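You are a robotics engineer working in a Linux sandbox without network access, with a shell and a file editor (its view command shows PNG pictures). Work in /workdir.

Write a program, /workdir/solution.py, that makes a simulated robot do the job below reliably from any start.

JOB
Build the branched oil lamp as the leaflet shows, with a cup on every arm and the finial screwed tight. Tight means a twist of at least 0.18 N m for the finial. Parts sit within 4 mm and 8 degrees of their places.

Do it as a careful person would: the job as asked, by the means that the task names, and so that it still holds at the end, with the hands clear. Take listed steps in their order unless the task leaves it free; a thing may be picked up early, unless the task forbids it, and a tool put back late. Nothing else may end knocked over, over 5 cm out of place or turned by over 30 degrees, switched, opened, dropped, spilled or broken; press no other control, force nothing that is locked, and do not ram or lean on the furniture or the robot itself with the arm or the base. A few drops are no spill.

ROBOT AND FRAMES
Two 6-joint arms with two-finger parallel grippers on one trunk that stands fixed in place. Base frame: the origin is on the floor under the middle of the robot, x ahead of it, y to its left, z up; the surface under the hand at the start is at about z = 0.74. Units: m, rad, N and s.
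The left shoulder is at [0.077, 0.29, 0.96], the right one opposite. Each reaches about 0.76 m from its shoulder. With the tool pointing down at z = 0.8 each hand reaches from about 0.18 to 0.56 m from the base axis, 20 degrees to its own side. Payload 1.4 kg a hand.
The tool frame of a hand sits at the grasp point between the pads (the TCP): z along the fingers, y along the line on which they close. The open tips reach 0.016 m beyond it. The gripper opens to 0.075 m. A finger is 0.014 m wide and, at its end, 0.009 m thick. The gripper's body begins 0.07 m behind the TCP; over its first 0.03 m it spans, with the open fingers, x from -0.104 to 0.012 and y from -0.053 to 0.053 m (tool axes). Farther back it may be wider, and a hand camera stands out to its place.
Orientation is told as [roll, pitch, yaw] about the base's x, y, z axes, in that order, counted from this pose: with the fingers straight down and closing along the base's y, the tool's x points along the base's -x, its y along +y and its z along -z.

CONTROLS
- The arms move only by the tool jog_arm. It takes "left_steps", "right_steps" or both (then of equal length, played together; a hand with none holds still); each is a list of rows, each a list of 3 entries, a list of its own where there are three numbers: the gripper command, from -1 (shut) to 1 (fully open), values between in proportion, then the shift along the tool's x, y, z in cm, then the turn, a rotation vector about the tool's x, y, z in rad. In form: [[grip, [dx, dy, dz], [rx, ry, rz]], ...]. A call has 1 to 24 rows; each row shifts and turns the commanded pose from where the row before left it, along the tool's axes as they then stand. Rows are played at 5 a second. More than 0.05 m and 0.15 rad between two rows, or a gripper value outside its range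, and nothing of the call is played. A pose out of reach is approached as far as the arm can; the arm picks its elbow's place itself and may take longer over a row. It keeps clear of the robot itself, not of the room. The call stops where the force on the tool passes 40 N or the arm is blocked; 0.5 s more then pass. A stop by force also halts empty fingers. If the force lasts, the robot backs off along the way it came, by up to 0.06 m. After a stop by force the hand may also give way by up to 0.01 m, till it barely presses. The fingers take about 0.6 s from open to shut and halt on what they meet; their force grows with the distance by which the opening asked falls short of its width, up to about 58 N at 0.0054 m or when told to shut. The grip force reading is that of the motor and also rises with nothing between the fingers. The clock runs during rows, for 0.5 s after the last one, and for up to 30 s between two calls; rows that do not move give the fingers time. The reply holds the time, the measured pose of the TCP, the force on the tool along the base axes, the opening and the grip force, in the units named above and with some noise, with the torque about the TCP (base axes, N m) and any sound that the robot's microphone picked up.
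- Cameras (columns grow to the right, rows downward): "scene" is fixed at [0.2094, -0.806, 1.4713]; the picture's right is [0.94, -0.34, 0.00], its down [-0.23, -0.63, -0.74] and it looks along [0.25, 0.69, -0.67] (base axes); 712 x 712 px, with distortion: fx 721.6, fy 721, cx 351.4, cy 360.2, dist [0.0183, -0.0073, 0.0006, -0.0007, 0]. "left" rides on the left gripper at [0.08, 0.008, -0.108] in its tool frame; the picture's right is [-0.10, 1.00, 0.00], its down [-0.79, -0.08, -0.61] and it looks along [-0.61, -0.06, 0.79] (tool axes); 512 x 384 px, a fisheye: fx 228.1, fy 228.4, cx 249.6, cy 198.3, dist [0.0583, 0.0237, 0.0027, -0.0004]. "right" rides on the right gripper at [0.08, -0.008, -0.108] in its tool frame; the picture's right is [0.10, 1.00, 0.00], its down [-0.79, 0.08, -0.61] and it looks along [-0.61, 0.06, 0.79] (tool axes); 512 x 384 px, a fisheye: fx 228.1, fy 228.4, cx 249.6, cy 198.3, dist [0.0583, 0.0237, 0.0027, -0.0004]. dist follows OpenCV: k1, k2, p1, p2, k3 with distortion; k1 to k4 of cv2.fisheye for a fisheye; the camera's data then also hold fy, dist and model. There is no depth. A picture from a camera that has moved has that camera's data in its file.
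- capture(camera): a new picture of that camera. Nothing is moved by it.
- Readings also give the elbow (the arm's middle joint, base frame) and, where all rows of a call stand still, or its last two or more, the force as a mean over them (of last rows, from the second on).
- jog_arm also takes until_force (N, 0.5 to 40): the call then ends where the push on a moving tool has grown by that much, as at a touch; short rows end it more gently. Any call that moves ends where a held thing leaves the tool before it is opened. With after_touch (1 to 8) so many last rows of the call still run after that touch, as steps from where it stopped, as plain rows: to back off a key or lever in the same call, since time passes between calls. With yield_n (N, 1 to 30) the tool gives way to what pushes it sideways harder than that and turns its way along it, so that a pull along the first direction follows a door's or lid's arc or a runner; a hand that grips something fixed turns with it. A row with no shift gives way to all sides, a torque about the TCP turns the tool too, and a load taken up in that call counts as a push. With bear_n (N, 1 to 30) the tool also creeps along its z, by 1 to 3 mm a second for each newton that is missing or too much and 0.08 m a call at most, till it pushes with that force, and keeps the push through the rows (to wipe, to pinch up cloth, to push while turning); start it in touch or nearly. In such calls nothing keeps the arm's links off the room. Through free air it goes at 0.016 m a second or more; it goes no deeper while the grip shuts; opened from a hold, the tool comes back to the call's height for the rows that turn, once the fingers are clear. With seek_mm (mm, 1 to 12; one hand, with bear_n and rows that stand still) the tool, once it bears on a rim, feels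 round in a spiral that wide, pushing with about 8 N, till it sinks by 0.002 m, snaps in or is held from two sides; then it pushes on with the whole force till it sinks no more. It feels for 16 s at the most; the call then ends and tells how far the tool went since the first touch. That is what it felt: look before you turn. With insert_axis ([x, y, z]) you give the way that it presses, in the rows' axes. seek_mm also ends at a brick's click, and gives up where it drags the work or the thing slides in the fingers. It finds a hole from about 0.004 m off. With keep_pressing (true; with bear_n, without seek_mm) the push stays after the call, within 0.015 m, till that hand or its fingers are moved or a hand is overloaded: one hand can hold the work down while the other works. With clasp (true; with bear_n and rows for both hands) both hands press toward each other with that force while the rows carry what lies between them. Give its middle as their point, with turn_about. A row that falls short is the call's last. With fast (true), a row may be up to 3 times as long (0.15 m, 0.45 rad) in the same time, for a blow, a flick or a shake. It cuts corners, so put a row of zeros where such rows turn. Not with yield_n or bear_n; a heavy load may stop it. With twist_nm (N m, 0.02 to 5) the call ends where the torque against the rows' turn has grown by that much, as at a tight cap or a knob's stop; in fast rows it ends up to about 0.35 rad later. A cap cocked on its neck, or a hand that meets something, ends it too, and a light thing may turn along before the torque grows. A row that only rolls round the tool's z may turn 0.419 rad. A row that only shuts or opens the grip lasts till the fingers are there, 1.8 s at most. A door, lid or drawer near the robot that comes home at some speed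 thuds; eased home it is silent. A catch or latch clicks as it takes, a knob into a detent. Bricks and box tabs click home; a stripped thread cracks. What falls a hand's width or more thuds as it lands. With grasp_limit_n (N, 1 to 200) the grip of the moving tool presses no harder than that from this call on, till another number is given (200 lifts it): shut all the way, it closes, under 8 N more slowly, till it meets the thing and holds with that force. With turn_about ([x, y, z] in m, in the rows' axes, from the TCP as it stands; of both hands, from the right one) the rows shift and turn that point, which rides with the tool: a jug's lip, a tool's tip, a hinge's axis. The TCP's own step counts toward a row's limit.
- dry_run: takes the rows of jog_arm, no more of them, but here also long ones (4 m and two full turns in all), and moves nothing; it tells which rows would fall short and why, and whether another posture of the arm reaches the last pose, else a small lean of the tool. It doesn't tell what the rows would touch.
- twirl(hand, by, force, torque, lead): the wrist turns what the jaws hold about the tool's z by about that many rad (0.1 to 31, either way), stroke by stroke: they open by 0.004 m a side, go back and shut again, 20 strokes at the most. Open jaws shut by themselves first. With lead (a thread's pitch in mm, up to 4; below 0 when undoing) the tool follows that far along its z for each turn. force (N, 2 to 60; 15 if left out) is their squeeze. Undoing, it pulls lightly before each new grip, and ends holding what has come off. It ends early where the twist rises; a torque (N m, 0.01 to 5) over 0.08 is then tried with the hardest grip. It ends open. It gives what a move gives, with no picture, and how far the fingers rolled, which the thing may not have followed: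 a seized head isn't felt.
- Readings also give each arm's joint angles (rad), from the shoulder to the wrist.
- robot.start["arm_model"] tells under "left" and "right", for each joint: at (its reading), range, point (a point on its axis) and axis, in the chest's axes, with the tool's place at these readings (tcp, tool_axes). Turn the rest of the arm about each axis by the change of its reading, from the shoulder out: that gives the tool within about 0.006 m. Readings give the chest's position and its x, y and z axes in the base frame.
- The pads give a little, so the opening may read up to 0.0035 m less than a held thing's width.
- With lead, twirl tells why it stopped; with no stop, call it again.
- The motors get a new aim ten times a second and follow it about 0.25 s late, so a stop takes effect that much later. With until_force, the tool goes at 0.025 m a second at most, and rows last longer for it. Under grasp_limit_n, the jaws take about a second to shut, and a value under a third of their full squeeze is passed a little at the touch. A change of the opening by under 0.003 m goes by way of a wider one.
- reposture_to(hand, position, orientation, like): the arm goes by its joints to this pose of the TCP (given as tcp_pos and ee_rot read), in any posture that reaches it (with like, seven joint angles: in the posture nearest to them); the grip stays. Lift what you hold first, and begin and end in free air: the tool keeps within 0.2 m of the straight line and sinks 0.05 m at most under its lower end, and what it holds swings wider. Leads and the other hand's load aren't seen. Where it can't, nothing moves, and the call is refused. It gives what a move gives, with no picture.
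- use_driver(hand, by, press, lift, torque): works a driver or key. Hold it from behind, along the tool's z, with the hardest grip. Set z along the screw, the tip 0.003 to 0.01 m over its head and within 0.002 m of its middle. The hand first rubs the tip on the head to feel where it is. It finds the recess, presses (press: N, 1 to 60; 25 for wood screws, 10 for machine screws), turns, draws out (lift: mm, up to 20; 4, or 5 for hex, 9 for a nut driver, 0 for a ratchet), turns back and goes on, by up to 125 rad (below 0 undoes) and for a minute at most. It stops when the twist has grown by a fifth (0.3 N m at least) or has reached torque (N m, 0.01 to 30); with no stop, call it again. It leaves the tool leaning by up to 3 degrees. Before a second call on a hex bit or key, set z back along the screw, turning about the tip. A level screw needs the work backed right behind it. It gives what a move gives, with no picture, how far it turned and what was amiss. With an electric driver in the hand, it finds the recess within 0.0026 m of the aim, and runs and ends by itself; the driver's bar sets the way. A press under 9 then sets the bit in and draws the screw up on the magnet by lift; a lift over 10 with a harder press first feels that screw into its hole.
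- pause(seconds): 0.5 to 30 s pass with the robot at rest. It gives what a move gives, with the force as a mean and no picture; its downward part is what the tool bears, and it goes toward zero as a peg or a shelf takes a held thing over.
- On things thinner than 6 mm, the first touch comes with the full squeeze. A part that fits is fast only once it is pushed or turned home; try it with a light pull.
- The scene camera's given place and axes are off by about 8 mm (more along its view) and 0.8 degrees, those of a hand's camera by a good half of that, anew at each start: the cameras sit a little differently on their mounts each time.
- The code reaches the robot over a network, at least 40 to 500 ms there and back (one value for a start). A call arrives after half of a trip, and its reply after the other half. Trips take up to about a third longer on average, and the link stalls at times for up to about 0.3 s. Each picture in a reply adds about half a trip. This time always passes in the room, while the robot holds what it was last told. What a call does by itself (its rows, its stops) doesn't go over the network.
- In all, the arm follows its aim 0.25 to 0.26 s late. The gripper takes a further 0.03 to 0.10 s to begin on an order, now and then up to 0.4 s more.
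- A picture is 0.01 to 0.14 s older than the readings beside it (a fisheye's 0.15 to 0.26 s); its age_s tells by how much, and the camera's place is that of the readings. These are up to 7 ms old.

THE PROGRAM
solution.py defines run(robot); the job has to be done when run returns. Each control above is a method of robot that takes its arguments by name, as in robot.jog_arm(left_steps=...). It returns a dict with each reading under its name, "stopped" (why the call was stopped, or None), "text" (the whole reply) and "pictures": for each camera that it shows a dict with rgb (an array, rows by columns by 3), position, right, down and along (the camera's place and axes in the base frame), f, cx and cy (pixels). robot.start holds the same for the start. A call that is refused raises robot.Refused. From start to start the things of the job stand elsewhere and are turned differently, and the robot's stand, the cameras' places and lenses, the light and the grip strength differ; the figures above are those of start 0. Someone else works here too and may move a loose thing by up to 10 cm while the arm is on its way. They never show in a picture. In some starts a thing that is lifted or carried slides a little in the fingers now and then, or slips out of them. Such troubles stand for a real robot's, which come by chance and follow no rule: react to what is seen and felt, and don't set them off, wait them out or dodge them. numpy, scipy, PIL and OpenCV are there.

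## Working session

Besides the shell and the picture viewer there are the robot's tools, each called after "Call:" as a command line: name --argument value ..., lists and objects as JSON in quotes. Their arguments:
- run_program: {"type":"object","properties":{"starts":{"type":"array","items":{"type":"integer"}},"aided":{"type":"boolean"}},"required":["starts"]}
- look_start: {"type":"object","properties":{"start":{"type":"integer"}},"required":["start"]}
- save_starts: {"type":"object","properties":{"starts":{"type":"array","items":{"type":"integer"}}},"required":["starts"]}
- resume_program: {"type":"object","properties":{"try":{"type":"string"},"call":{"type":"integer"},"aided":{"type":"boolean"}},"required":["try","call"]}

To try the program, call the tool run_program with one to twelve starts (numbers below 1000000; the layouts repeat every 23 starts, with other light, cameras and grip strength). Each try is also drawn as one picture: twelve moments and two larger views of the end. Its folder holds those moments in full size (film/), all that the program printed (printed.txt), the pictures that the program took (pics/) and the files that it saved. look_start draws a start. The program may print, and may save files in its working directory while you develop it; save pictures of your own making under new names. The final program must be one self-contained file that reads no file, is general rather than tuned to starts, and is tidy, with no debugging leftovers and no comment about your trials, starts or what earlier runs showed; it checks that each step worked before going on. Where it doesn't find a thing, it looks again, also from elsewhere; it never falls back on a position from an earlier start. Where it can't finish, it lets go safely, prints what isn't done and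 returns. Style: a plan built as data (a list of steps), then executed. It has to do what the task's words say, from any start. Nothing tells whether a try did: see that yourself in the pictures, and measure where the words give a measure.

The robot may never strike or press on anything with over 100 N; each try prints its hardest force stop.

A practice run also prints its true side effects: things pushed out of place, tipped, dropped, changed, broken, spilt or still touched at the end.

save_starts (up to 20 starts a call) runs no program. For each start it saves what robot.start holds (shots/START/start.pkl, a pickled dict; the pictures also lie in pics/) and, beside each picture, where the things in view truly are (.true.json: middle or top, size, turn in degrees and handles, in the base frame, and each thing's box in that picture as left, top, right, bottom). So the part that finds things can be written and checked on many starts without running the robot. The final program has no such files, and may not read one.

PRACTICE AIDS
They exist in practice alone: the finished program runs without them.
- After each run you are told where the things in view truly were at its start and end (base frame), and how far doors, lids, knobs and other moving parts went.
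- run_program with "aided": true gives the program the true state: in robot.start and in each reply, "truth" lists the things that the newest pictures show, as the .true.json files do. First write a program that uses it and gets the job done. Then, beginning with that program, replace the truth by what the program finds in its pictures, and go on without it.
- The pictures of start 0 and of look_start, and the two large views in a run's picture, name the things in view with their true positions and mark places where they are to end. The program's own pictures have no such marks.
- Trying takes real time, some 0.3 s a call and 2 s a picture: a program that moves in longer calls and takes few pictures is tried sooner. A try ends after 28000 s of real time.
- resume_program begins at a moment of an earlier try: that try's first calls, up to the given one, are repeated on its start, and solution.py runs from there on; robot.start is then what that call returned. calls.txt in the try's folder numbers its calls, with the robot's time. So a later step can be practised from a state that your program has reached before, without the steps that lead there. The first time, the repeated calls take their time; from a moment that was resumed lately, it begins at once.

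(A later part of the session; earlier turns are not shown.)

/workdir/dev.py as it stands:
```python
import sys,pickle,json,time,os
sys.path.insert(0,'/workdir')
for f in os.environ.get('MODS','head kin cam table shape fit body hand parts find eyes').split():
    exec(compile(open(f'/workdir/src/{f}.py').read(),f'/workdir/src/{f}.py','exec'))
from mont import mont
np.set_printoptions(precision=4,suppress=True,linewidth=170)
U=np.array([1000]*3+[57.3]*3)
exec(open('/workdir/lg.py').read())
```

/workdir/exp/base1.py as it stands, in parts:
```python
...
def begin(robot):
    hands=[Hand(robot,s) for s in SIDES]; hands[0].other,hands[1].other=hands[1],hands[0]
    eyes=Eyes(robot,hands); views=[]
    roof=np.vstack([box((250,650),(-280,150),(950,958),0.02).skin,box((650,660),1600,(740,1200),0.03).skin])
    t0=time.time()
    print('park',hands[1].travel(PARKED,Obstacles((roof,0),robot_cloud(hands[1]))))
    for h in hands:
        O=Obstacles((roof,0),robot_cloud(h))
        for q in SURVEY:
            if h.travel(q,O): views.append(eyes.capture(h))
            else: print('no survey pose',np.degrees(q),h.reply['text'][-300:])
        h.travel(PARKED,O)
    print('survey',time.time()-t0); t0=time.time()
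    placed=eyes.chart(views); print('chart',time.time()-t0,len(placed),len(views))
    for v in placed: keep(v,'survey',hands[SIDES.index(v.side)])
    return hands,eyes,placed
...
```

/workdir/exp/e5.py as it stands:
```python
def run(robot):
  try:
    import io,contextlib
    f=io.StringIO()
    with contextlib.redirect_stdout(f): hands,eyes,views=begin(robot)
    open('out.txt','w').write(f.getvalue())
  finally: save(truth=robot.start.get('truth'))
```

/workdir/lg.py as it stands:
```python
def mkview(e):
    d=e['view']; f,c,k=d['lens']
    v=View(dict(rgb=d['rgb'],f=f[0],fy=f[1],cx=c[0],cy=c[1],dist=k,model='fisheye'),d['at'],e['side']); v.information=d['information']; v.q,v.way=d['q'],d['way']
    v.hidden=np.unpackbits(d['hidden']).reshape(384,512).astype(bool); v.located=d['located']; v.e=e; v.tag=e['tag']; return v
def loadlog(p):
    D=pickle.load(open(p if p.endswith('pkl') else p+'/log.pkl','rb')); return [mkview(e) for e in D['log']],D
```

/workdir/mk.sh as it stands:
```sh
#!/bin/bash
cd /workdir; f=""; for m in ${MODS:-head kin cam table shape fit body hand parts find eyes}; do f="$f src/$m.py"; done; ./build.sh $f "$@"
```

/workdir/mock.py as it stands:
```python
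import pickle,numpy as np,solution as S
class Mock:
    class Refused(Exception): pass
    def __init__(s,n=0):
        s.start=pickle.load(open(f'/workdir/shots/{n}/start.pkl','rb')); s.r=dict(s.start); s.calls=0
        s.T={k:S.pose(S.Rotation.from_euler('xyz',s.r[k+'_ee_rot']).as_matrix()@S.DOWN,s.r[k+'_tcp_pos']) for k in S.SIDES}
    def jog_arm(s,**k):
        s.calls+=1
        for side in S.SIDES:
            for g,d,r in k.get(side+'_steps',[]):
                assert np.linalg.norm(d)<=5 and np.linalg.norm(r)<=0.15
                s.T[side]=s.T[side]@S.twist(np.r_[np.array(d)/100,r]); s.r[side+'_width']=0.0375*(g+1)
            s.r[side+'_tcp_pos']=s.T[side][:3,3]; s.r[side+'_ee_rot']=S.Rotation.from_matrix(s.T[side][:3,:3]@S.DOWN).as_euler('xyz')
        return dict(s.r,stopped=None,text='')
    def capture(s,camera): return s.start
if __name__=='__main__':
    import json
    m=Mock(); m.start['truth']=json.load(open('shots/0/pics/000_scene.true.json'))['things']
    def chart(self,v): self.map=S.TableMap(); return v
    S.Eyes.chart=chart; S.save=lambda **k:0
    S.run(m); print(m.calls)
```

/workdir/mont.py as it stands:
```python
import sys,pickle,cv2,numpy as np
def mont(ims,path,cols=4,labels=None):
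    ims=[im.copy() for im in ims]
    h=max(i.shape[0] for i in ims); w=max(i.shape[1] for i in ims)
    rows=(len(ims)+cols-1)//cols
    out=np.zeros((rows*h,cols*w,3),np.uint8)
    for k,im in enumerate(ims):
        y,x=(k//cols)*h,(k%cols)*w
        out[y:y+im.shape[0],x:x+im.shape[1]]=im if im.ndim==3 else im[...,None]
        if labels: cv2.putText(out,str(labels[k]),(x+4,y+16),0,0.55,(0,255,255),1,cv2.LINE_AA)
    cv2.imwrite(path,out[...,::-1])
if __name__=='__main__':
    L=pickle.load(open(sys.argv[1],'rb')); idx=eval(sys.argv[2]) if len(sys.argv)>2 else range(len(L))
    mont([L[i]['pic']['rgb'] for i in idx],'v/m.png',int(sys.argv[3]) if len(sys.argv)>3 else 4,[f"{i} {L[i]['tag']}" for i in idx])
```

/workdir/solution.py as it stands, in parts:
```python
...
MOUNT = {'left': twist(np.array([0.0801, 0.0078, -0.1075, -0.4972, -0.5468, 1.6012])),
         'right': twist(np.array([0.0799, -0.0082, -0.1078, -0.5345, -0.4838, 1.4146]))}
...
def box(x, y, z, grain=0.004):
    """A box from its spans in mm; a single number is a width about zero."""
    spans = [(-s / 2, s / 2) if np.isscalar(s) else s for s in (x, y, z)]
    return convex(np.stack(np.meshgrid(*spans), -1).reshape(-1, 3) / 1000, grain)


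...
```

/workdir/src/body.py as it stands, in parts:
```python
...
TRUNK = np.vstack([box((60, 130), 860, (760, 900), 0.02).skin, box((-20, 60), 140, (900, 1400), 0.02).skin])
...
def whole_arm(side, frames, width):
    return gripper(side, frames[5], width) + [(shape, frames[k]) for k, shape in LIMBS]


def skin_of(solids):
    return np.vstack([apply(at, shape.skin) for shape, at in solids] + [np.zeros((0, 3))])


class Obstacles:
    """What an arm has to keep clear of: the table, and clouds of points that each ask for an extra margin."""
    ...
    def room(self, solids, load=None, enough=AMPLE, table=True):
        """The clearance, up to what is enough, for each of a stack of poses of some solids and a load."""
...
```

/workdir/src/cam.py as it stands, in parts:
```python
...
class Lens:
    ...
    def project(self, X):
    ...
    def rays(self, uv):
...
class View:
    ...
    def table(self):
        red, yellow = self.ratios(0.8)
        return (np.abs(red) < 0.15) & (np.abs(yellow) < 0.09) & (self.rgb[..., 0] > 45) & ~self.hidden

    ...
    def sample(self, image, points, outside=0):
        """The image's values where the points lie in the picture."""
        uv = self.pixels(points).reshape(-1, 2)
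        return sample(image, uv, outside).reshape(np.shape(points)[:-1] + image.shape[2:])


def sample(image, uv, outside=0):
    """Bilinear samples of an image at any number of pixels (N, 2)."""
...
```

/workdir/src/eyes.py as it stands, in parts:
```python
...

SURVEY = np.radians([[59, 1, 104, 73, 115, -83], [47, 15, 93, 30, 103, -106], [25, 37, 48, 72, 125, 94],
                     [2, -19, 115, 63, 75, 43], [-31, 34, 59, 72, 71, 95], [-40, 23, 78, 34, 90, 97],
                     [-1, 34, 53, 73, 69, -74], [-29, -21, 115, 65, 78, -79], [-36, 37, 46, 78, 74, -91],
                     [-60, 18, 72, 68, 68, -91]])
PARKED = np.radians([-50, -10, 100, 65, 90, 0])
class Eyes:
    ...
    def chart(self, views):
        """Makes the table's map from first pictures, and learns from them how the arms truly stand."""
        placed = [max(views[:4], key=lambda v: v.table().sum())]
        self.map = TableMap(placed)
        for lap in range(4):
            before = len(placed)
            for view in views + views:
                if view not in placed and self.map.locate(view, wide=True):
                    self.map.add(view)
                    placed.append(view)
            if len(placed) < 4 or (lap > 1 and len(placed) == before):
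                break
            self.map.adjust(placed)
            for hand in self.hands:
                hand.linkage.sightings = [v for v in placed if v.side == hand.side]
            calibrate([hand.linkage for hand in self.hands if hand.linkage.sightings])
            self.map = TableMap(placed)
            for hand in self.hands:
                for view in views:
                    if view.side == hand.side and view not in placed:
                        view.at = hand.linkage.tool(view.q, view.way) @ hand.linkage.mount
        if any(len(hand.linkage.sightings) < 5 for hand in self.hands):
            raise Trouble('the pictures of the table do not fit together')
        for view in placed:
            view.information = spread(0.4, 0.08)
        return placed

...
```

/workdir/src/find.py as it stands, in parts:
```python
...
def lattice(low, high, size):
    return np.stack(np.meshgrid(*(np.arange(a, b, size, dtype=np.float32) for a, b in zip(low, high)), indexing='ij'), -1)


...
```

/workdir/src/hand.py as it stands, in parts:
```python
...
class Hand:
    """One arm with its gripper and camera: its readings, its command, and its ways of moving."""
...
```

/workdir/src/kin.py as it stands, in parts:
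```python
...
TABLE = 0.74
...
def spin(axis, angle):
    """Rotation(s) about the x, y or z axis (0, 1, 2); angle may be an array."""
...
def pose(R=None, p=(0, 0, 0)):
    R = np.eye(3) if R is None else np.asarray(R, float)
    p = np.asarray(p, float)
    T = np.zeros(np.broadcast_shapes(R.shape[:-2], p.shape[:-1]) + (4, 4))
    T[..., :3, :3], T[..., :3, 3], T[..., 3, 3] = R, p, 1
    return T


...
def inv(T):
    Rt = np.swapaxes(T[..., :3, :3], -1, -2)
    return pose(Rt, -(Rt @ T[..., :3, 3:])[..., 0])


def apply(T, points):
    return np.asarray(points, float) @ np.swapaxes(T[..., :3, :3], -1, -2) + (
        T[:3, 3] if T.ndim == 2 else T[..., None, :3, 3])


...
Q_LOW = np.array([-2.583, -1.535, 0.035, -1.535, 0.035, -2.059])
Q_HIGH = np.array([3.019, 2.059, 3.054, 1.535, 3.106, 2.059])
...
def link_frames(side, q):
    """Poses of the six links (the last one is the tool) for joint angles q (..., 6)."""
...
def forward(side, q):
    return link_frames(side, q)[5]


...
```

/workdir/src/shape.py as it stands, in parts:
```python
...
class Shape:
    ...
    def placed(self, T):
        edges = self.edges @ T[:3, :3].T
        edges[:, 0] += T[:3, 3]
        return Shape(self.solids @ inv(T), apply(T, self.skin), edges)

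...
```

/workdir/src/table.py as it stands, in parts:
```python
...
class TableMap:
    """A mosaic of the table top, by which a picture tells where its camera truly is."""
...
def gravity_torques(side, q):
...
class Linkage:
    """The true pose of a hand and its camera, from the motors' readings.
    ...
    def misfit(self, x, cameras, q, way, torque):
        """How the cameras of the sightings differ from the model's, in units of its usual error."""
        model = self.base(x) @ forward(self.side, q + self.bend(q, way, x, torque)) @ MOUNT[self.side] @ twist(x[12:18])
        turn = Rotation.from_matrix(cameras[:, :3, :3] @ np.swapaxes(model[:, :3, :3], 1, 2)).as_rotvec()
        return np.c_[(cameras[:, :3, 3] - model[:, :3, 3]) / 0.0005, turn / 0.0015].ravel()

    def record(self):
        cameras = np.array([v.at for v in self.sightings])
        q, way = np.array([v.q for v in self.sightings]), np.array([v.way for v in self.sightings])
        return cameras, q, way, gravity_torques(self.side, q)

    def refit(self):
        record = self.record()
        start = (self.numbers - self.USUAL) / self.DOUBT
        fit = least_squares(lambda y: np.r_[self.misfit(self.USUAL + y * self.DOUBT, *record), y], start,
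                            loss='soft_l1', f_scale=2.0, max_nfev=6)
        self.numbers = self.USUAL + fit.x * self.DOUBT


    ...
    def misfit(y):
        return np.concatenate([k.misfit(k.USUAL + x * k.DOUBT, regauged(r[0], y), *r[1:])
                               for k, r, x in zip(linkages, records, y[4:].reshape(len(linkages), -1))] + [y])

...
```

View /workdir/v/m.png

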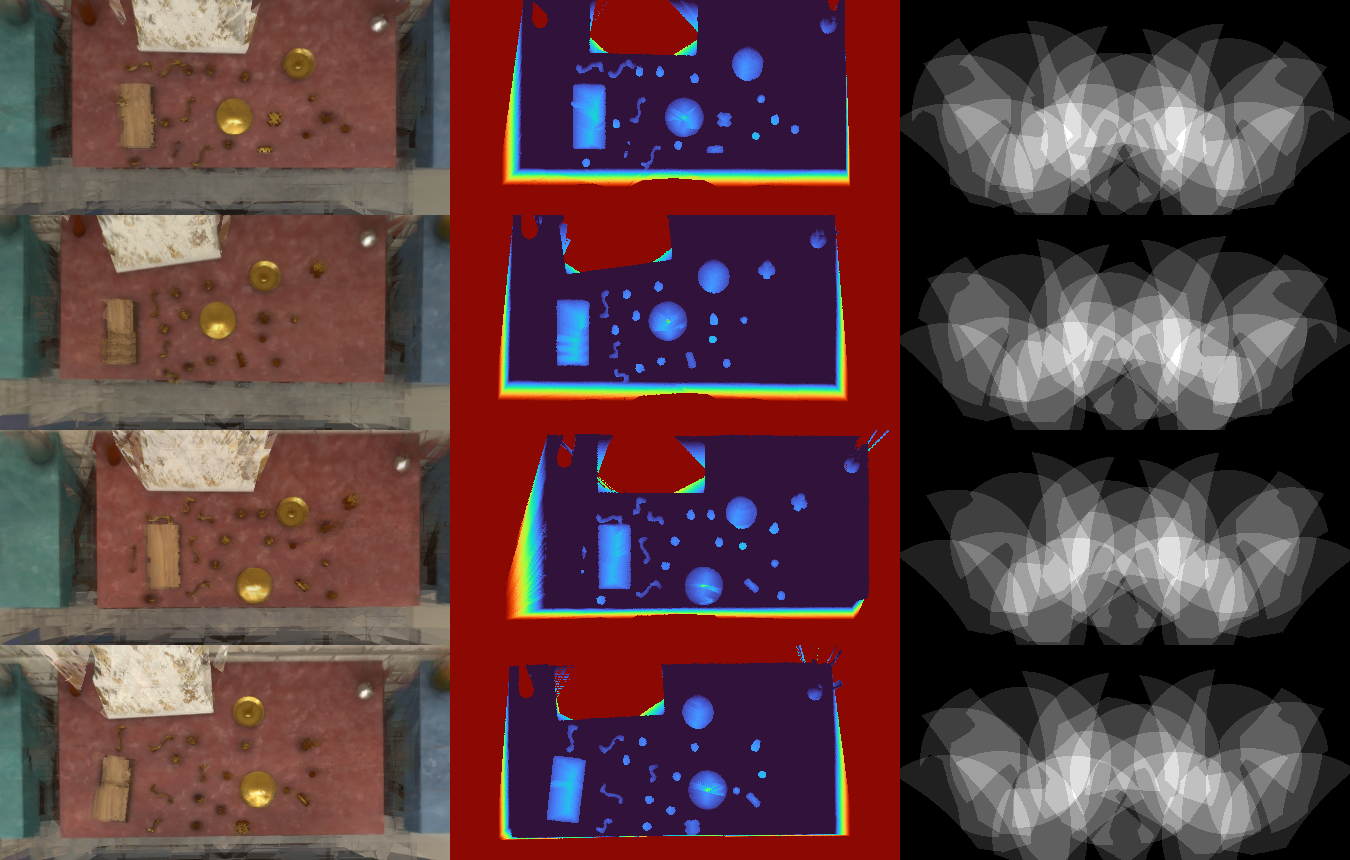

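```bash
cd /workdir; export OMP_NUM_THREADS=1; cat > t2.py <<'EOF'
exec(open('dev.py').read())
V,D=loadlog('ds/23.pkl'); v0=V[0]; lens=v0.lens; clear=cv2.erode(v0.clear,np.ones((15,15)))
rng=np.random.default_rng(1); n=60000
q=rng.uniform(Q_LOW+0.2,Q_HIGH-0.2,(n,6)); q[:,0]=rng.uniform(-1.1,1.1,n); q[:,1]=rng.uniform(-0.5,0.9,n); q[:,2]=rng.uniform(0.65,2.1,n); q[:,4]=rng.uniform(0.9,2.3,n); q[:,3]=rng.uniform(0.2,1.35,n)
T=forward('left',q); C=T@MOUNT['left']
up=C[:,:3,:3]@lens.rays(np.array([250.,100]))
ok=(up[:,2]<-0.6)&(C[:,2,3]<1.17)&(C[:,2,3]>0.93); q=q[ok]
h=Hand.__new__(Hand); h.side='left'; h.linkage=Linkage('left'); h.offset=np.eye(4); h.way=np.zeros(6); h.width=0.075; h.load=None
roof=np.vstack([box((250,650),(-280,280),(950,958),0.02).skin,box((640,650),1600,(740,800),0.03).skin,box((0,400),1600,(0,5),0.03).placed(pose(spin(1,-np.radians(62)),(0.64,0,0.76))).skin,box((880,890),1600,(740,1300),0.03).skin,box((200,700),1600,(810,815),0.03).skin])
O=Obstacles((roof,0),(np.vstack([skin_of(whole_arm('right',link_frames('right',PARKED),0.075)),TRUNK]),0.015))
q=q[:5000]; q=q[h.room(O,q,enough=0.035)>=0.035]; print(len(q))
C=forward('left',q)@MOUNT['left']
G=lattice((0.21,-0.12,TABLE),(0.77,0.70,TABLE+.001),0.04).reshape(-1,3); G=G[np.hypot(G[:,0]-0.06,G[:,1]-0.3)<0.73]
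def info(C,P):
    X=apply(inv(C),P); s=sample(clear,lens.project(X).reshape(-1,2)).reshape(X.shape[:-1])*(X[...,2]>0)
    r=P-C[:,None,:3,3]; d=np.linalg.norm(r,axis=-1); r/=d[...,None]
    return (np.eye(3)-r[...,None]*r[...,None,:])*(s*np.minimum(0.35/d,1.2)**3)[...,None,None], s*(d**2/(C[:,None,2,3]-TABLE)/228<0.003)
M,seen=info(C,G); Gm=G*(1,-1,1); M2,_=info(C,Gm); F=np.diag([1,-1,1.]); M=M+F@M2@F
keep=seen.sum(1)>55; q,M,C=q[keep],M[keep],C[keep]; print(len(q))
L=Linkage('left'); way=rng.choice([-1,1],q.shape); rec=(C,q,way,gravity_torques('left',q))
x0=L.USUAL; f0=L.misfit(x0,*rec); J=np.stack([(L.misfit(x0+1e-3*L.DOUBT*e,*rec)-f0).reshape(-1,6)*1e3 for e in np.eye(36)],-1); K=np.swapaxes(J,1,2)@J
def score(Ms,Ks):
    e=np.linalg.eigvalsh(Ms); return -(1/(e[...,0]+0.15)+1/(e[...,1]+0.3)).mean(-1)+0.012*np.linalg.slogdet(Ks+np.eye(36))[1]
S=[]
for it in range(12+36):
    if len(S)==12: S.pop(0)
    s=score(M+M[S].sum(0),K+K[S].sum(0)); S.append(int(s.argmax()))
e=np.linalg.eigvalsh(M[S].sum(0))[:,0]; print(s.max(),np.percentile(e,[0,5,25,50]),np.linalg.slogdet(K[S].sum(0)+np.eye(36))[1])
Co=forward('left',SURVEY)@MOUNT['left']; Mo=info(Co,G)[0]+F@info(Co,Gm)[0]@F; print('old',np.percentile(np.linalg.eigvalsh(Mo.sum(0))[:,0],[0,5,25,50]))
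import itertools
Q=q[S]; d=lambda a,b: np.abs((a-b)*(1,1,1,.8,.8,.5)).max()
best=None; start=np.array([0.52,0.237,1.51,1.389,1.566,0.52])
for _ in range(300):
    o=list(rng.permutation(12)); f=lambda o:sum(d(a,b) for a,b in zip([start]+list(Q[o]),list(Q[o])+[PARKED]))
    imp=True; cur=f(o)
    if _>20: break
    while imp:
        imp=False
        for i,j in itertools.combinations(range(13),2):
            p=o[:i]+o[i:j][::-1]+o[j:]; c=f(p)
            if c<cur-1e-9: o,cur,imp=p,c,True
    if best is None or cur<best[0]: best=(cur,o)
print(best[0]); print(np.degrees(Q[best[1]]).round().astype(int).tolist()); print(C[S][best[1],:3,3].round(2).tolist())
EOF
python3 t2.py
```

```text
752
465
0.013970232887721146 [0.1802 0.3429 0.6827 1.2205] 106.16538382205026
old [0.0741 0.2884 0.4781 0.6155]
6.680298848149208
[[52, -3, 99, 60, 109, 72], [-3, 8, 101, 50, 109, 82], [-20, 10, 95, 56, 103, 105], [28, 9, 88, 57, 85, -11], [24, 7, 92, 51, 69, -79], [10, -9, 112, 37, 60, -103], [-18, 1, 110, 47, 61, -103], [-26, 10, 115, 36, 101, -106], [-53, -3, 116, 64, 73, -59], [-46, 7, 112, 37, 67, -87], [-28, -5, 112, 53, 59, -44], [-36, 8, 119, 29, 71, -28]]
[[0.17, 0.02, 1.09], [0.41, 0.22, 1.03], [0.47, 0.34, 1.08], [0.31, 0.2, 1.08], [0.44, 0.23, 1.09], [0.44, 0.31, 1.1], [0.4, 0.49, 1.04], [0.34, 0.58, 1.04], [0.12, 0.52, 1.02], [0.25, 0.63, 0.99], [0.24, 0.45, 1.02], [0.24, 0.48, 0.94]]
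```

```bash
cd /workdir; python3 - <<'EOF'
s=open('src/eyes.py').read()
a=s.index("SURVEY = "); b=s.index("PARKED")
s=s[:a]+'''SURVEY = np.radians([[52, -3, 99, 60, 109, 72], [-3, 8, 101, 50, 109, 82], [-20, 10, 95, 56, 103, 105],
                     [28, 9, 88, 57, 85, -11], [24, 7, 92, 51, 69, -79], [10, -9, 112, 37, 60, -103],
                     [-18, 1, 110, 47, 61, -103], [-26, 10, 115, 36, 101, -106], [-53, -3, 116, 64, 73, -59],
                     [-46, 7, 112, 37, 67, -87], [-28, -5, 112, 53, 59, -44], [-36, 8, 119, 29, 71, -28]])
'''+s[b:]
s=s.replace('''            self.map = TableMap(placed)
            for hand in self.hands:
''','''            placed = [v for hand in self.hands for v in hand.linkage.believable()]
            self.map = TableMap(placed)
            for hand in self.hands:
''')
open('src/eyes.py','w').write(s)
s=open('src/table.py').read()
s=s.replace('''    def refit(self):''','''    def believable(self):
        """Drops the sightings that the model is far from explaining, and gives the rest."""
        if self.sightings:
            worst = np.abs(self.misfit(self.numbers, *self.record())).reshape(-1, 6).max(1)
            self.sightings = [view for view, miss in zip(self.sightings, worst) if miss < 15]
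        return self.sightings

    def refit(self):''')
open('src/table.py','w').write(s)
s=open('exp/base1.py').read()
s=s.replace("roof=np.vstack([box((250,650),(-280,150),(950,958),0.02).skin,box((650,660),1600,(740,1200),0.03).skin])","roof=np.vstack([box((250,650),(-300,200),(950,958),0.02).skin,box((0,400),1600,(0,5),0.03).placed(pose(spin(1,-np.radians(62)),(0.64,0,0.76))).skin,box((200,700),1600,(810,815),0.03).skin])")
open('exp/base1.py','w').write(s)
EOF
./mk.sh exp/base1.py exp/e5.py; python3 mock.py 2>&1 | tail -3; cat out.txt; rm -f out.txt log.pkl
```

```text
    def chart(self,v): self.map=S.TableMap(); return v
                                ~~~~~~~~~~^^
TypeError: TableMap.__init__() missing 1 required positional argument: 'views'cat: out.txt: No such file or directory
```

```bash
cd /workdir; sed -i 's/S.TableMap()/S.TableMap([])/' mock.py; python3 mock.py 2>&1 | tail -3; cat out.txt; rm -f out.txt log.pkl
```

```text
27
park True
survey 0.45375967025756836
chart 0.00011992454528808594 24 24
```

Call:
run_program --starts '[35,36,37,38,39,40,41,42,43,44,45,50]' --aided true

```text
start 35: the program ran to its end; ended at 84 s after 51 calls; force stops 0; side effects: none; picture: runs/009_start35/film.png
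truly, at the start (base frame, m): lamp foot middle [0.367, -0.113, 0.849], turned -25.0 degrees; drip dish middle [0.635, -0.428, 0.751], turned 90.0 degrees; short baluster middle [0.431, -0.258, 0.755], turned 125.0 degrees; cross hub middle [0.257, -0.387, 0.749], turned 166.0 degrees; long lamp arm middle [0.313, 0.275, 0.769], turned 92.0 degrees; oil cup middle [0.355, 0.069, 0.754], turned 142.0 degrees; long lamp arm middle [0.56, 0.255, 0.747], turned 110.0 degrees; oil cup middle [0.422, 0.028, 0.754], turned -90.0 degrees; long lamp arm middle [0.393, 0.278, 0.769], turned 92.0 degrees; oil cup middle [0.371, 0.153, 0.754], turned 139.0 degrees; long lamp arm middle [0.601, 0.212, 0.747], turned -88.0 degrees; oil cup middle [0.59, -0.099, 0.754], turned 155.0 degrees; tall baluster middle [0.283, -0.295, 0.77], turned 75.0 degrees; straight hub middle [0.304, -0.581, 0.749], turned -65.0 degrees; short lamp arm middle [0.429, 0.425, 0.747], turned 43.0 degrees; oil cup middle [0.238, 0.023, 0.754], turned 175.0 degrees
truly, at the end (base frame, m): lamp foot middle [0.367, -0.113, 0.849], turned -25.0 degrees; drip dish middle [0.635, -0.428, 0.751], turned 90.0 degrees; short baluster middle [0.431, -0.258, 0.755], turned 125.0 degrees; cross hub middle [0.257, -0.387, 0.749], turned 166.0 degrees; long lamp arm middle [0.313, 0.275, 0.769], turned 92.0 degrees; oil cup middle [0.355, 0.069, 0.754], turned 142.0 degrees; long lamp arm middle [0.56, 0.255, 0.747], turned 110.0 degrees; oil cup middle [0.422, 0.028, 0.754], turned -90.0 degrees; long lamp arm middle [0.393, 0.278, 0.769], turned 92.0 degrees; oil cup middle [0.371, 0.153, 0.754], turned 139.0 degrees; long lamp arm middle [0.601, 0.212, 0.747], turned -88.0 degrees; oil cup middle [0.59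, -0.099, 0.754], turned 155.0 degrees; tall baluster middle [0.283, -0.295, 0.77], turned 75.0 degrees; straight hub middle [0.304, -0.581, 0.749], turned -65.0 degrees; short lamp arm middle [0.429, 0.425, 0.747], turned 43.0 degrees; oil cup middle [0.238, 0.023, 0.754], turned 175.0 degrees

start 36: the program ran to its end; ended at 78 s after 51 calls; force stops 0; side effects: none; picture: runs/009_start36/film.png
truly, at the start (base frame, m): lamp foot middle [0.486, 0.016, 0.849], turned -89.0 degrees; drip dish middle [0.442, -0.294, 0.751], turned -12.0 degrees; short baluster middle [0.642, -0.03, 0.755], turned 91.0 degrees; cross hub middle [0.53, -0.477, 0.749], turned 44.0 degrees; long lamp arm middle [0.393, 0.387, 0.769], turned 87.0 degrees; oil cup middle [0.434, 0.174, 0.754], turned -126.0 degrees; long lamp arm middle [0.327, 0.141, 0.747], turned -94.0 degrees; oil cup middle [0.649, 0.235, 0.754], turned -58.0 degrees; long lamp arm middle [0.473, 0.382, 0.769], turned 87.0 degrees; oil cup middle [0.538, -0.164, 0.754], turned -141.0 degrees; long lamp arm middle [0.657, 0.089, 0.747], turned -134.0 degrees; oil cup middle [0.343, 0.267, 0.754], turned -29.0 degrees; tall baluster middle [0.347, -0.164, 0.77], turned -69.0 degrees; straight hub middle [0.459, -0.105, 0.749], turned 138.0 degrees; short lamp arm middle [0.298, 0.388, 0.741], turned 5.0 degrees; oil cup middle [0.681, 0.314, 0.754], turned -108.0 degrees
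truly, at the end (base frame, m): lamp foot middle [0.486, 0.016, 0.849], turned -89.0 degrees; drip dish middle [0.442, -0.294, 0.751], turned -12.0 degrees; short baluster middle [0.642, -0.03, 0.755], turned 91.0 degrees; cross hub middle [0.53, -0.477, 0.749], turned 44.0 degrees; long lamp arm middle [0.393, 0.387, 0.769], turned 87.0 degrees; oil cup middle [0.434, 0.174, 0.754], turned -126.0 degrees; long lamp arm middle [0.327, 0.141, 0.747], turned -94.0 degrees; oil cup middle [0.649, 0.235, 0.754], turned -58.0 degrees; long lamp arm middle [0.473, 0.382, 0.769], turned 87.0 degrees; oil cup middle [0.538, -0.164, 0.754], turned -141.0 degrees; long lamp arm middle [0.657, 0.089, 0.747], turned -134.0 degrees; oil cup middle [0.343, 0.267, 0.754], turned -29.0 degrees; straight hub middle [0.459, -0.105, 0.749], turned 138.0 degrees; short lamp arm middle [0.298, 0.388, 0.741], turned 5.0 degrees; oil cup middle [0.681, 0.314, 0.754], turned -108.0 degrees; short lamp arm middle [0.512, 0.468, 0.747], turned 28.0 degrees

start 37: the program ran to its end; ended at 79 s after 51 calls; force stops 0; side effects: none; picture: runs/009_start37/film.png
truly, at the start (base frame, m): lamp foot middle [0.49, -0.09, 0.849], turned -90.0 degrees; drip dish middle [0.626, -0.342, 0.751], turned 28.0 degrees; short baluster middle [0.599, -0.471, 0.755], turned -102.0 degrees; cross hub middle [0.429, -0.432, 0.749], turned 163.0 degrees; long lamp arm middle [0.321, 0.335, 0.743], turned 3.0 degrees; oil cup middle [0.365, -0.078, 0.754], turned 133.0 degrees; long lamp arm middle [0.458, 0.013, 0.747], turned -141.0 degrees; oil cup middle [0.335, 0.239, 0.754], turned -136.0 degrees; long lamp arm middle [0.624, -0.086, 0.748], turned -52.0 degrees;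 oil cup middle [0.646, -0.21, 0.754], turned 158.0 degrees; long lamp arm middle [0.647, 0.154, 0.747], turned 91.0 degrees; oil cup middle [0.631, 0.039, 0.754], turned -111.0 degrees; tall baluster middle [0.34, -0.247, 0.77], turned -68.0 degrees; straight hub middle [0.349, -0.149, 0.749], turned 33.0 degrees; short lamp arm middle [0.42, 0.179, 0.747], turned 38.0 degrees; oil cup middle [0.342, 0.053, 0.754], turned 55.0 degrees
truly, at the end (base frame, m): lamp foot middle [0.49, -0.09, 0.849], turned -90.0 degrees; drip dish middle [0.626, -0.342, 0.751], turned 28.0 degrees; short baluster middle [0.599, -0.471, 0.755], turned -102.0 degrees; cross hub middle [0.429, -0.432, 0.749], turned 163.0 degrees; long lamp arm middle [0.321, 0.335, 0.743], turned 3.0 degrees; oil cup middle [0.365, -0.078, 0.754], turned 133.0 degrees; long lamp arm middle [0.458, 0.013, 0.747], turned -141.0 degrees; oil cup middle [0.335, 0.239, 0.754], turned -136.0 degrees; long lamp arm middle [0.624, -0.086, 0.748], turned -52.0 degrees; oil cup middle [0.646, -0.21, 0.754], turned 158.0 degrees; long lamp arm middle [0.647, 0.154, 0.747], turned 91.0 degrees; oil cup middle [0.631, 0.039, 0.754], turned -111.0 degrees; tall baluster middle [0.34, -0.247, 0.77], turned -68.0 degrees; straight hub middle [0.349, -0.149, 0.749], turned 33.0 degrees; short lamp arm middle [0.42, 0.179, 0.747], turned 38.0 degrees; oil cup middle [0.342, 0.053, 0.754], turned 55.0 degrees

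start 38: the program ran to its end; ended at 86 s after 51 calls; force stops 0; side effects: none; picture: runs/009_start38/film.png
truly, at the start (base frame, m): lamp foot middle [0.578, 0.023, 0.849], turned 86.0 degrees; drip dish middle [0.669, -0.243, 0.751], turned 74.0 degrees; short baluster middle [0.429, -0.407, 0.755], turned 38.0 degrees; cross hub middle [0.329, -0.163, 0.749], turned 45.0 degrees; long lamp arm middle [0.323, 0.494, 0.748], turned -147.0 degrees; oil cup middle [0.344, -0.078, 0.754], turned -121.0 degrees; long lamp arm middle [0.319, 0.057, 0.747], turned -76.0 degrees; oil cup middle [0.619, 0.277, 0.754], turned -93.0 degrees; long lamp arm middle [0.315, 0.212, 0.747], turned -20.0 degrees; oil cup middle [0.414, 0.183, 0.754], turned -84.0 degrees; long lamp arm middle [0.501, 0.187, 0.747], turned -76.0 degrees; oil cup middle [0.312, 0.239, 0.754], turned 174.0 degrees; tall baluster middle [0.56, -0.174, 0.77], turned 57.0 degrees; straight hub middle [0.477, -0.265, 0.749], turned 48.0 degrees; short lamp arm middle [0.379, 0.488, 0.747], turned 26.0 degrees; oil cup middle [0.433, 0.029, 0.754], turned 92.0 degrees
truly, at the end (base frame, m): lamp foot middle [0.578, 0.023, 0.849], turned 86.0 degrees; drip dish middle [0.669, -0.243, 0.751], turned 74.0 degrees; short baluster middle [0.429, -0.407, 0.755], turned 38.0 degrees; cross hub middle [0.329, -0.163, 0.749], turned 45.0 degrees; long lamp arm middle [0.323, 0.494, 0.748], turned -147.0 degrees; oil cup middle [0.344, -0.078, 0.754], turned -121.0 degrees; long lamp arm middle [0.319, 0.057, 0.747], turned -76.0 degrees; oil cup middle [0.619, 0.277, 0.754], turned -93.0 degrees; long lamp arm middle [0.315, 0.212, 0.747], turned -20.0 degrees; oil cup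 middle [0.414, 0.183, 0.754], turned -84.0 degrees; long lamp arm middle [0.501, 0.187, 0.747], turned -76.0 degrees; oil cup middle [0.312, 0.239, 0.754], turned 174.0 degrees; tall baluster middle [0.56, -0.174, 0.77], turned 57.0 degrees; straight hub middle [0.477, -0.265, 0.749], turned 48.0 degrees; short lamp arm middle [0.379, 0.488, 0.747], turned 26.0 degrees; oil cup middle [0.433, 0.029, 0.754], turned 92.0 degrees

start 39: the program ran to its end; ended at 75 s after 51 calls; force stops 0; side effects: none; picture: runs/009_start39/film.png
truly, at the start (base frame, m): lamp foot middle [0.491, -0.166, 0.849], turned -84.0 degrees; drip dish middle [0.554, -0.471, 0.751], turned 178.0 degrees; short baluster middle [0.526, -0.689, 0.755], turned -53.0 degrees; cross hub middle [0.375, -0.566, 0.749], turned -56.0 degrees; long lamp arm middle [0.345, -0.201, 0.747], turned -81.0 degrees; oil cup middle [0.525, -0.026, 0.754], turned 84.0 degrees; long lamp arm middle [0.489, 0.249, 0.769], turned 73.0 degrees; oil cup middle [0.33, -0.019, 0.754], turned 174.0 degrees; long lamp arm middle [0.403, 0.076, 0.747], turned -149.0 degrees; oil cup middle [0.696, -0.163, 0.754], turned 54.0 degrees; long lamp arm middle [0.668, 0.277, 0.747], turned -12.0 degrees; oil cup middle [0.609, -0.181, 0.754], turned -171.0 degrees; tall baluster middle [0.523, -0.336, 0.77], turned -40.0 degrees; straight hub middle [0.674, -0.465, 0.749], turned 11.0 degrees; short lamp arm middle [0.643, 0.012, 0.747], turned 102.0 degrees; oil cup middle [0.66, -0.076, 0.754], turned -131.0 degrees
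truly, at the end (base frame, m): lamp foot middle [0.491, -0.166, 0.849], turned -84.0 degrees; drip dish middle [0.554, -0.471, 0.751], turned 178.0 degrees; short baluster middle [0.526, -0.689, 0.755], turned -53.0 degrees; cross hub middle [0.375, -0.566, 0.749], turned -56.0 degrees; long lamp arm middle [0.345, -0.201, 0.747], turned -81.0 degrees; oil cup middle [0.525, -0.026, 0.754], turned 84.0 degrees; long lamp arm middle [0.489, 0.249, 0.769], turned 73.0 degrees; long lamp arm middle [0.403, 0.076, 0.747], turned -149.0 degrees; oil cup middle [0.696, -0.163, 0.754], turned 54.0 degrees; long lamp arm middle [0.668, 0.277, 0.747], turned -12.0 degrees; oil cup middle [0.609, -0.181, 0.754], turned -171.0 degrees; tall baluster middle [0.523, -0.336, 0.77], turned -40.0 degrees; straight hub middle [0.674, -0.465, 0.749], turned 11.0 degrees; short lamp arm middle [0.643, 0.012, 0.747], turned 102.0 degrees; oil cup middle [0.66, -0.076, 0.754], turned -131.0 degrees; short lamp arm middle [0.419, 0.326, 0.747], turned -47.0 degrees

start 40: the program ran to its end; ended at 86 s after 51 calls; force stops 0; side effects: none; picture: runs/009_start40/film.png
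truly, at the start (base frame, m): lamp foot middle [0.436, -0.21, 0.849], turned 88.0 degrees; drip dish middle [0.499, -0.391, 0.751], turned -125.0 degrees; short baluster middle [0.63, -0.241, 0.755], turned -95.0 degrees; cross hub middle [0.513, -0.574, 0.749], turned 117.0 degrees; long lamp arm middle [0.34, 0.38, 0.747], turned -107.0 degrees; oil cup middle [0.515, 0.092, 0.754], turned 168.0 degrees; long lamp arm middle [0.248, 0.062, 0.74], turned -12.0 degrees; oil cup middle [0.275, -0.073, 0.754], turned -47.0 degrees; long lamp arm middle [0.647, 0.205, 0.748], turned 118.0 degrees; oil cup middle [0.426, -0.015, 0.754], turned 29.0 degrees; long lamp arm middle [0.659, 0.056, 0.747], turned -92.0 degrees; oil cup middle [0.361, 0.113, 0.754], turned -62.0 degrees; tall baluster middle [0.377, -0.343, 0.77], turned -159.0 degrees; straight hub middle [0.298, -0.547, 0.749], turned 140.0 degrees; short lamp arm middle [0.584, -0.115, 0.747], turned 55.0 degrees; oil cup middle [0.584, 0.111, 0.754], turned 164.0 degrees
truly, at the end (base frame, m): lamp foot middle [0.436, -0.21, 0.849], turned 88.0 degrees; drip dish middle [0.499, -0.391, 0.751], turned -125.0 degrees; short baluster middle [0.63, -0.241, 0.755], turned -95.0 degrees; cross hub middle [0.513, -0.574, 0.749], turned 117.0 degrees; long lamp arm middle [0.34, 0.38, 0.747], turned -107.0 degrees; oil cup middle [0.515, 0.092, 0.754], turned 168.0 degrees; long lamp arm middle [0.248, 0.062, 0.74], turned -12.0 degrees; oil cup middle [0.275, -0.073, 0.754], turned -47.0 degrees; long lamp arm middle [0.647, 0.205, 0.748], turned 118.0 degrees; oil cup middle [0.426, -0.015, 0.754], turned 29.0 degrees; long lamp arm middle [0.659, 0.056, 0.747], turned -92.0 degrees; oil cup middle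 [0.361, 0.113, 0.754], turned -62.0 degrees; tall baluster middle [0.377, -0.343, 0.77], turned -159.0 degrees; straight hub middle [0.298, -0.547, 0.749], turned 140.0 degrees; short lamp arm middle [0.584, -0.115, 0.747], turned 55.0 degrees; oil cup middle [0.584, 0.111, 0.754], turned 164.0 degrees

start 41: the program ran to its end; ended at 76 s after 51 calls; force stops 0; side effects: none; picture: runs/009_start41/film.png
truly, at the start (base frame, m): lamp foot middle [0.49, 0.01, 0.849], turned -90.0 degrees; drip dish middle [0.568, -0.17, 0.751], turned -85.0 degrees; short baluster middle [0.344, -0.309, 0.755], turned 135.0 degrees; cross hub middle [0.463, -0.317, 0.749], turned 112.0 degrees; long lamp arm middle [0.473, 0.515, 0.753], turned 180.0 degrees; oil cup middle [0.395, 0.135, 0.754], turned -163.0 degrees; long lamp arm middle [0.44, 0.253, 0.753], turned 167.0 degrees; oil cup middle [0.347, 0.281, 0.754], turned 174.0 degrees; long lamp arm middle [0.47, 0.39, 0.769], turned 90.0 degrees; oil cup middle [0.626, 0.196, 0.754], turned 137.0 degrees; long lamp arm middle [0.658, 0.458, 0.747], turned -98.0 degrees; oil cup middle [0.665, -0.025, 0.754], turned 174.0 degrees; tall baluster middle [0.438, -0.439, 0.77], turned -28.0 degrees; straight hub middle [0.442, -0.107, 0.749], turned 160.0 degrees; short lamp arm middle [0.496, 0.158, 0.747], turned -52.0 degrees; oil cup middle [0.323, 0.168, 0.754], turned 25.0 degrees
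truly, at the end (base frame, m): lamp foot middle [0.49, 0.01, 0.849], turned -90.0 degrees; drip dish middle [0.568, -0.17, 0.751], turned -85.0 degrees; short baluster middle [0.344, -0.309, 0.755], turned 135.0 degrees; cross hub middle [0.463, -0.317, 0.749], turned 112.0 degrees; long lamp arm middle [0.473, 0.515, 0.753], turned 180.0 degrees; oil cup middle [0.395, 0.135, 0.754], turned -163.0 degrees; long lamp arm middle [0.44, 0.253, 0.753], turned 167.0 degrees; oil cup middle [0.347, 0.281, 0.754], turned 174.0 degrees; long lamp arm middle [0.47, 0.39, 0.769], turned 90.0 degrees; oil cup middle [0.626, 0.196, 0.754], turned 137.0 degrees; long lamp arm middle [0.658, 0.458, 0.747], turned -98.0 degrees; oil cup middle [0.665, -0.025, 0.754], turned 174.0 degrees; tall baluster middle [0.438, -0.439, 0.77], turned -28.0 degrees; straight hub middle [0.442, -0.107, 0.749], turned 160.0 degrees; short lamp arm middle [0.496, 0.158, 0.747], turned -52.0 degrees; oil cup middle [0.323, 0.168, 0.754], turned 25.0 degrees

start 42: the program ran to its end; ended at 93 s after 51 calls; force stops 0; side effects: none; picture: runs/009_start42/film.png
truly, at the start (base frame, m): lamp foot middle [0.555, -0.211, 0.849], turned -72.0 degrees; drip dish middle [0.605, -0.407, 0.751], turned 34.0 degrees; short baluster middle [0.273, -0.45, 0.755], turned 156.0 degrees; cross hub middle [0.433, -0.504, 0.749], turned 80.0 degrees; long lamp arm middle [0.445, -0.032, 0.747], turned -59.0 degrees; oil cup middle [0.355, -0.018, 0.754], turned -171.0 degrees; long lamp arm middle [0.253, 0.013, 0.747], turned 116.0 degrees; oil cup middle [0.553, -0.042, 0.754], turned -178.0 degrees; long lamp arm middle [0.331, 0.15, 0.748], turned 130.0 degrees; oil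 cup middle [0.413, -0.166, 0.754], turned 113.0 degrees; long lamp arm middle [0.562, 0.328, 0.766], turned 172.0 degrees; oil cup middle [0.432, 0.133, 0.754], turned 17.0 degrees; tall baluster middle [0.313, -0.219, 0.77], turned 135.0 degrees; straight hub middle [0.295, -0.306, 0.749], turned -127.0 degrees; short lamp arm middle [0.615, 0.174, 0.747], turned -65.0 degrees; oil cup middle [0.4, -0.246, 0.754], turned 142.0 degrees
truly, at the end (base frame, m): lamp foot middle [0.555, -0.211, 0.849], turned -72.0 degrees; drip dish middle [0.605, -0.407, 0.751], turned 34.0 degrees; short baluster middle [0.273, -0.45, 0.755], turned 156.0 degrees; cross hub middle [0.433, -0.504, 0.749], turned 80.0 degrees; long lamp arm middle [0.445, -0.032, 0.747], turned -59.0 degrees; oil cup middle [0.355, -0.018, 0.754], turned -171.0 degrees; long lamp arm middle [0.253, 0.013, 0.747], turned 116.0 degrees; oil cup middle [0.553, -0.042, 0.754], turned -178.0 degrees; long lamp arm middle [0.331, 0.15, 0.748], turned 130.0 degrees; oil cup middle [0.413, -0.166, 0.754], turned 113.0 degrees; long lamp arm middle [0.562, 0.328, 0.766], turned 172.0 degrees; oil cup middle [0.432, 0.133, 0.754], turned 17.0 degrees; tall baluster middle [0.313, -0.219, 0.77], turned 135.0 degrees; straight hub middle [0.295, -0.306, 0.749], turned -127.0 degrees; short lamp arm middle [0.615, 0.174, 0.747], turned -65.0 degrees; oil cup middle [0.4, -0.246, 0.754], turned 142.0 degrees

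start 43: the program ran to its end; ended at 74 s after 51 calls; force stops 0; side effects: none; picture: runs/009_start43/film.png
truly, at the start (base frame, m): lamp foot middle [0.483, 0.083, 0.849], turned -87.0 degrees; drip dish middle [0.685, -0.121, 0.751], turned -50.0 degrees; short baluster middle [0.528, -0.111, 0.755], turned -94.0 degrees; cross hub middle [0.503, -0.202, 0.749], turned -100.0 degrees; long lamp arm middle [0.513, 0.388, 0.747], turned -172.0 degrees; oil cup middle [0.585, 0.211, 0.754], turned 100.0 degrees; long lamp arm middle [0.348, 0.16, 0.747], turned -91.0 degrees; oil cup middle [0.455, 0.206, 0.754], turned -33.0 degrees; long lamp arm middle [0.644, 0.364, 0.753], turned -6.0 degrees; oil cup middle [0.615, 0.053, 0.754], turned -107.0 degrees; long lamp arm middle [0.702, 0.191, 0.747], turned -83.0 degrees; oil cup middle [0.625, 0.132, 0.754], turned 138.0 degrees; tall baluster middle [0.465, -0.095, 0.77], turned 34.0 degrees; straight hub middle [0.636, -0.337, 0.749], turned 21.0 degrees; short lamp arm middle [0.479, 0.559, 0.747], turned 10.0 degrees; oil cup middle [0.599, 0.293, 0.754], turned 0.0 degrees
truly, at the end (base frame, m): lamp foot middle [0.483, 0.083, 0.849], turned -87.0 degrees; drip dish middle [0.685, -0.121, 0.751], turned -50.0 degrees; short baluster middle [0.528, -0.111, 0.755], turned -94.0 degrees; cross hub middle [0.503, -0.202, 0.749], turned -100.0 degrees; long lamp arm middle [0.513, 0.388, 0.747], turned -172.0 degrees; oil cup middle [0.585, 0.211, 0.754], turned 100.0 degrees; long lamp arm middle [0.348, 0.16, 0.747], turned -91.0 degrees; oil cup middle [0.455, 0.206, 0.754], turned -33.0 degrees; long lamp arm middle [0.644, 0.364, 0.753], turned -6.0 degrees; oil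 cup middle [0.615, 0.053, 0.754], turned -107.0 degrees; long lamp arm middle [0.702, 0.191, 0.747], turned -83.0 degrees; oil cup middle [0.625, 0.132, 0.754], turned 138.0 degrees; tall baluster middle [0.465, -0.095, 0.77], turned 34.0 degrees; straight hub middle [0.636, -0.337, 0.749], turned 21.0 degrees; short lamp arm middle [0.479, 0.559, 0.747], turned 10.0 degrees; oil cup middle [0.599, 0.293, 0.754], turned 0.0 degrees

start 44: the program ran to its end; ended at 92 s after 51 calls; force stops 0; side effects: none; picture: runs/009_start44/film.png
truly, at the start (base frame, m): lamp foot middle [0.47, -0.091, 0.849], turned 3.0 degrees; drip dish middle [0.637, -0.108, 0.751], turned 96.0 degrees; short baluster middle [0.624, -0.253, 0.755], turned -16.0 degrees; cross hub middle [0.405, -0.251, 0.749], turned -83.0 degrees; long lamp arm middle [0.525, 0.155, 0.747], turned -147.0 degrees; oil cup middle [0.395, 0.041, 0.754], turned -167.0 degrees; long lamp arm middle [0.416, 0.134, 0.747], turned -76.0 degrees; oil cup middle [0.391, 0.407, 0.754], turned -88.0 degrees; long lamp arm middle [0.643, 0.282, 0.748], turned 128.0 degrees; oil cup middle [0.526, 0.026, 0.754], turned -88.0 degrees; long lamp arm middle [0.607, 0.468, 0.769], turned 94.0 degrees; oil cup middle [0.514, 0.317, 0.754], turned 49.0 degrees; tall baluster middle [0.384, -0.391, 0.77], turned 101.0 degrees; straight hub middle [0.493, -0.389, 0.749], turned -170.0 degrees; short lamp arm middle [0.401, 0.239, 0.747], turned -8.0 degrees; oil cup middle [0.53, 0.245, 0.754], turned -168.0 degrees
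truly, at the end (base frame, m): lamp foot middle [0.47, -0.091, 0.849], turned 3.0 degrees; drip dish middle [0.637, -0.108, 0.751], turned 96.0 degrees; short baluster middle [0.624, -0.253, 0.755], turned -16.0 degrees; cross hub middle [0.405, -0.251, 0.749], turned -83.0 degrees; long lamp arm middle [0.525, 0.155, 0.747], turned -147.0 degrees; oil cup middle [0.395, 0.041, 0.754], turned -167.0 degrees; long lamp arm middle [0.416, 0.134, 0.747], turned -76.0 degrees; oil cup middle [0.391, 0.407, 0.754], turned -88.0 degrees; long lamp arm middle [0.643, 0.282, 0.748], turned 128.0 degrees; oil cup middle [0.526, 0.026, 0.754], turned -88.0 degrees; long lamp arm middle [0.607, 0.468, 0.769], turned 94.0 degrees; oil cup middle [0.514, 0.317, 0.754], turned 49.0 degrees; tall baluster middle [0.384, -0.391, 0.77], turned 101.0 degrees; straight hub middle [0.493, -0.389, 0.749], turned -170.0 degrees; short lamp arm middle [0.401, 0.239, 0.747], turned -8.0 degrees; oil cup middle [0.53, 0.245, 0.754], turned -168.0 degrees

start 45: the program ran to its end; ended at 85 s after 51 calls; force stops 0; side effects: none; picture: runs/009_start45/film.png
truly, at the start (base frame, m): lamp foot middle [0.34, -0.14, 0.849], turned -90.0 degrees; drip dish middle [0.535, -0.304, 0.751], turned -24.0 degrees; short baluster middle [0.476, -0.133, 0.755], turned 83.0 degrees; cross hub middle [0.212, -0.166, 0.749], turned 65.0 degrees; long lamp arm middle [0.477, 0.187, 0.747], turned 60.0 degrees; oil cup middle [0.548, 0.008, 0.754], turned 43.0 degrees; long lamp arm middle [0.198, 0.183, 0.747], turned 117.0 degrees; oil cup middle [0.341, 0.006, 0.754], turned 1.0 degrees; long lamp arm middle [0.452, 0.081, 0.748], turned 162.0 degrees; oil cup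 middle [0.308, 0.071, 0.754], turned -5.0 degrees; long lamp arm middle [0.36, 0.24, 0.769], turned 90.0 degrees; oil cup middle [0.198, 0.028, 0.754], turned -17.0 degrees; tall baluster middle [0.491, -0.452, 0.77], turned 17.0 degrees; straight hub middle [0.434, -0.503, 0.749], turned -115.0 degrees; short lamp arm middle [0.241, 0.367, 0.747], turned 25.0 degrees; oil cup middle [0.535, -0.161, 0.754], turned -93.0 degrees
truly, at the end (base frame, m): lamp foot middle [0.34, -0.14, 0.849], turned -90.0 degrees; drip dish middle [0.535, -0.304, 0.751], turned -24.0 degrees; short baluster middle [0.476, -0.133, 0.755], turned 83.0 degrees; cross hub middle [0.212, -0.166, 0.749], turned 65.0 degrees; long lamp arm middle [0.477, 0.187, 0.747], turned 60.0 degrees; oil cup middle [0.548, 0.008, 0.754], turned 43.0 degrees; long lamp arm middle [0.198, 0.183, 0.747], turned 117.0 degrees; oil cup middle [0.341, 0.006, 0.754], turned 1.0 degrees; long lamp arm middle [0.452, 0.081, 0.748], turned 162.0 degrees; oil cup middle [0.308, 0.071, 0.754], turned -5.0 degrees; long lamp arm middle [0.36, 0.24, 0.769], turned 90.0 degrees; oil cup middle [0.198, 0.028, 0.754], turned -17.0 degrees; tall baluster middle [0.491, -0.452, 0.77], turned 17.0 degrees; straight hub middle [0.434, -0.503, 0.749], turned -115.0 degrees; short lamp arm middle [0.241, 0.367, 0.747], turned 25.0 degrees; oil cup middle [0.535, -0.161, 0.754], turned -93.0 degrees

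start 50: the program ran to its end; ended at 77 s after 51 calls; force stops 0; side effects: none; picture: runs/009_start50/film.png
truly, at the start (base frame, m): lamp foot middle [0.527, 0.03, 0.849], turned -106.0 degrees; drip dish middle [0.703, -0.151, 0.751], turned 105.0 degrees; short baluster middle [0.362, -0.207, 0.755], turned 133.0 degrees; cross hub middle [0.734, -0.363, 0.749], turned -1.0 degrees; long lamp arm middle [0.374, 0.408, 0.769], turned 91.0 degrees; oil cup middle [0.543, 0.159, 0.754], turned 173.0 degrees; long lamp arm middle [0.414, 0.409, 0.769], turned 91.0 degrees; oil cup middle [0.63, 0.196, 0.754], turned -112.0 degrees; long lamp arm middle [0.454, 0.409, 0.769], turned 91.0 degrees; oil cup middle [0.337, 0.143, 0.754], turned 97.0 degrees; long lamp arm middle [0.592, 0.285, 0.747], turned 10.0 degrees; oil cup middle [0.487, 0.239, 0.754], turned -6.0 degrees; tall baluster middle [0.457, -0.15, 0.77], turned -58.0 degrees; straight hub middle [0.373, -0.063, 0.749], turned 19.0 degrees; short lamp arm middle [0.412, 0.24, 0.747], turned 6.0 degrees; oil cup middle [0.364, 0.055, 0.754], turned -108.0 degrees
truly, at the end (base frame, m): lamp foot middle [0.527, 0.03, 0.849], turned -106.0 degrees; drip dish middle [0.703, -0.151, 0.751], turned 105.0 degrees; short baluster middle [0.362, -0.207, 0.755], turned 133.0 degrees; cross hub middle [0.734, -0.363, 0.749], turned -1.0 degrees; long lamp arm middle [0.374, 0.408, 0.769], turned 91.0 degrees; oil cup middle [0.543, 0.159, 0.754], turned 173.0 degrees; long lamp arm middle [0.414, 0.409, 0.769], turned 91.0 degrees; oil cup middle [0.63, 0.196, 0.754], turned -112.0 degrees; long lamp arm middle [0.454, 0.409, 0.769], turned 91.0 degrees; oil cup middle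 [0.337, 0.143, 0.754], turned 97.0 degrees; long lamp arm middle [0.592, 0.285, 0.747], turned 10.0 degrees; oil cup middle [0.487, 0.239, 0.754], turned -6.0 degrees; tall baluster middle [0.457, -0.15, 0.77], turned -58.0 degrees; straight hub middle [0.373, -0.063, 0.749], turned 19.0 degrees; short lamp arm middle [0.412, 0.24, 0.747], turned 6.0 degrees; oil cup middle [0.364, 0.055, 0.754], turned -108.0 degrees
```

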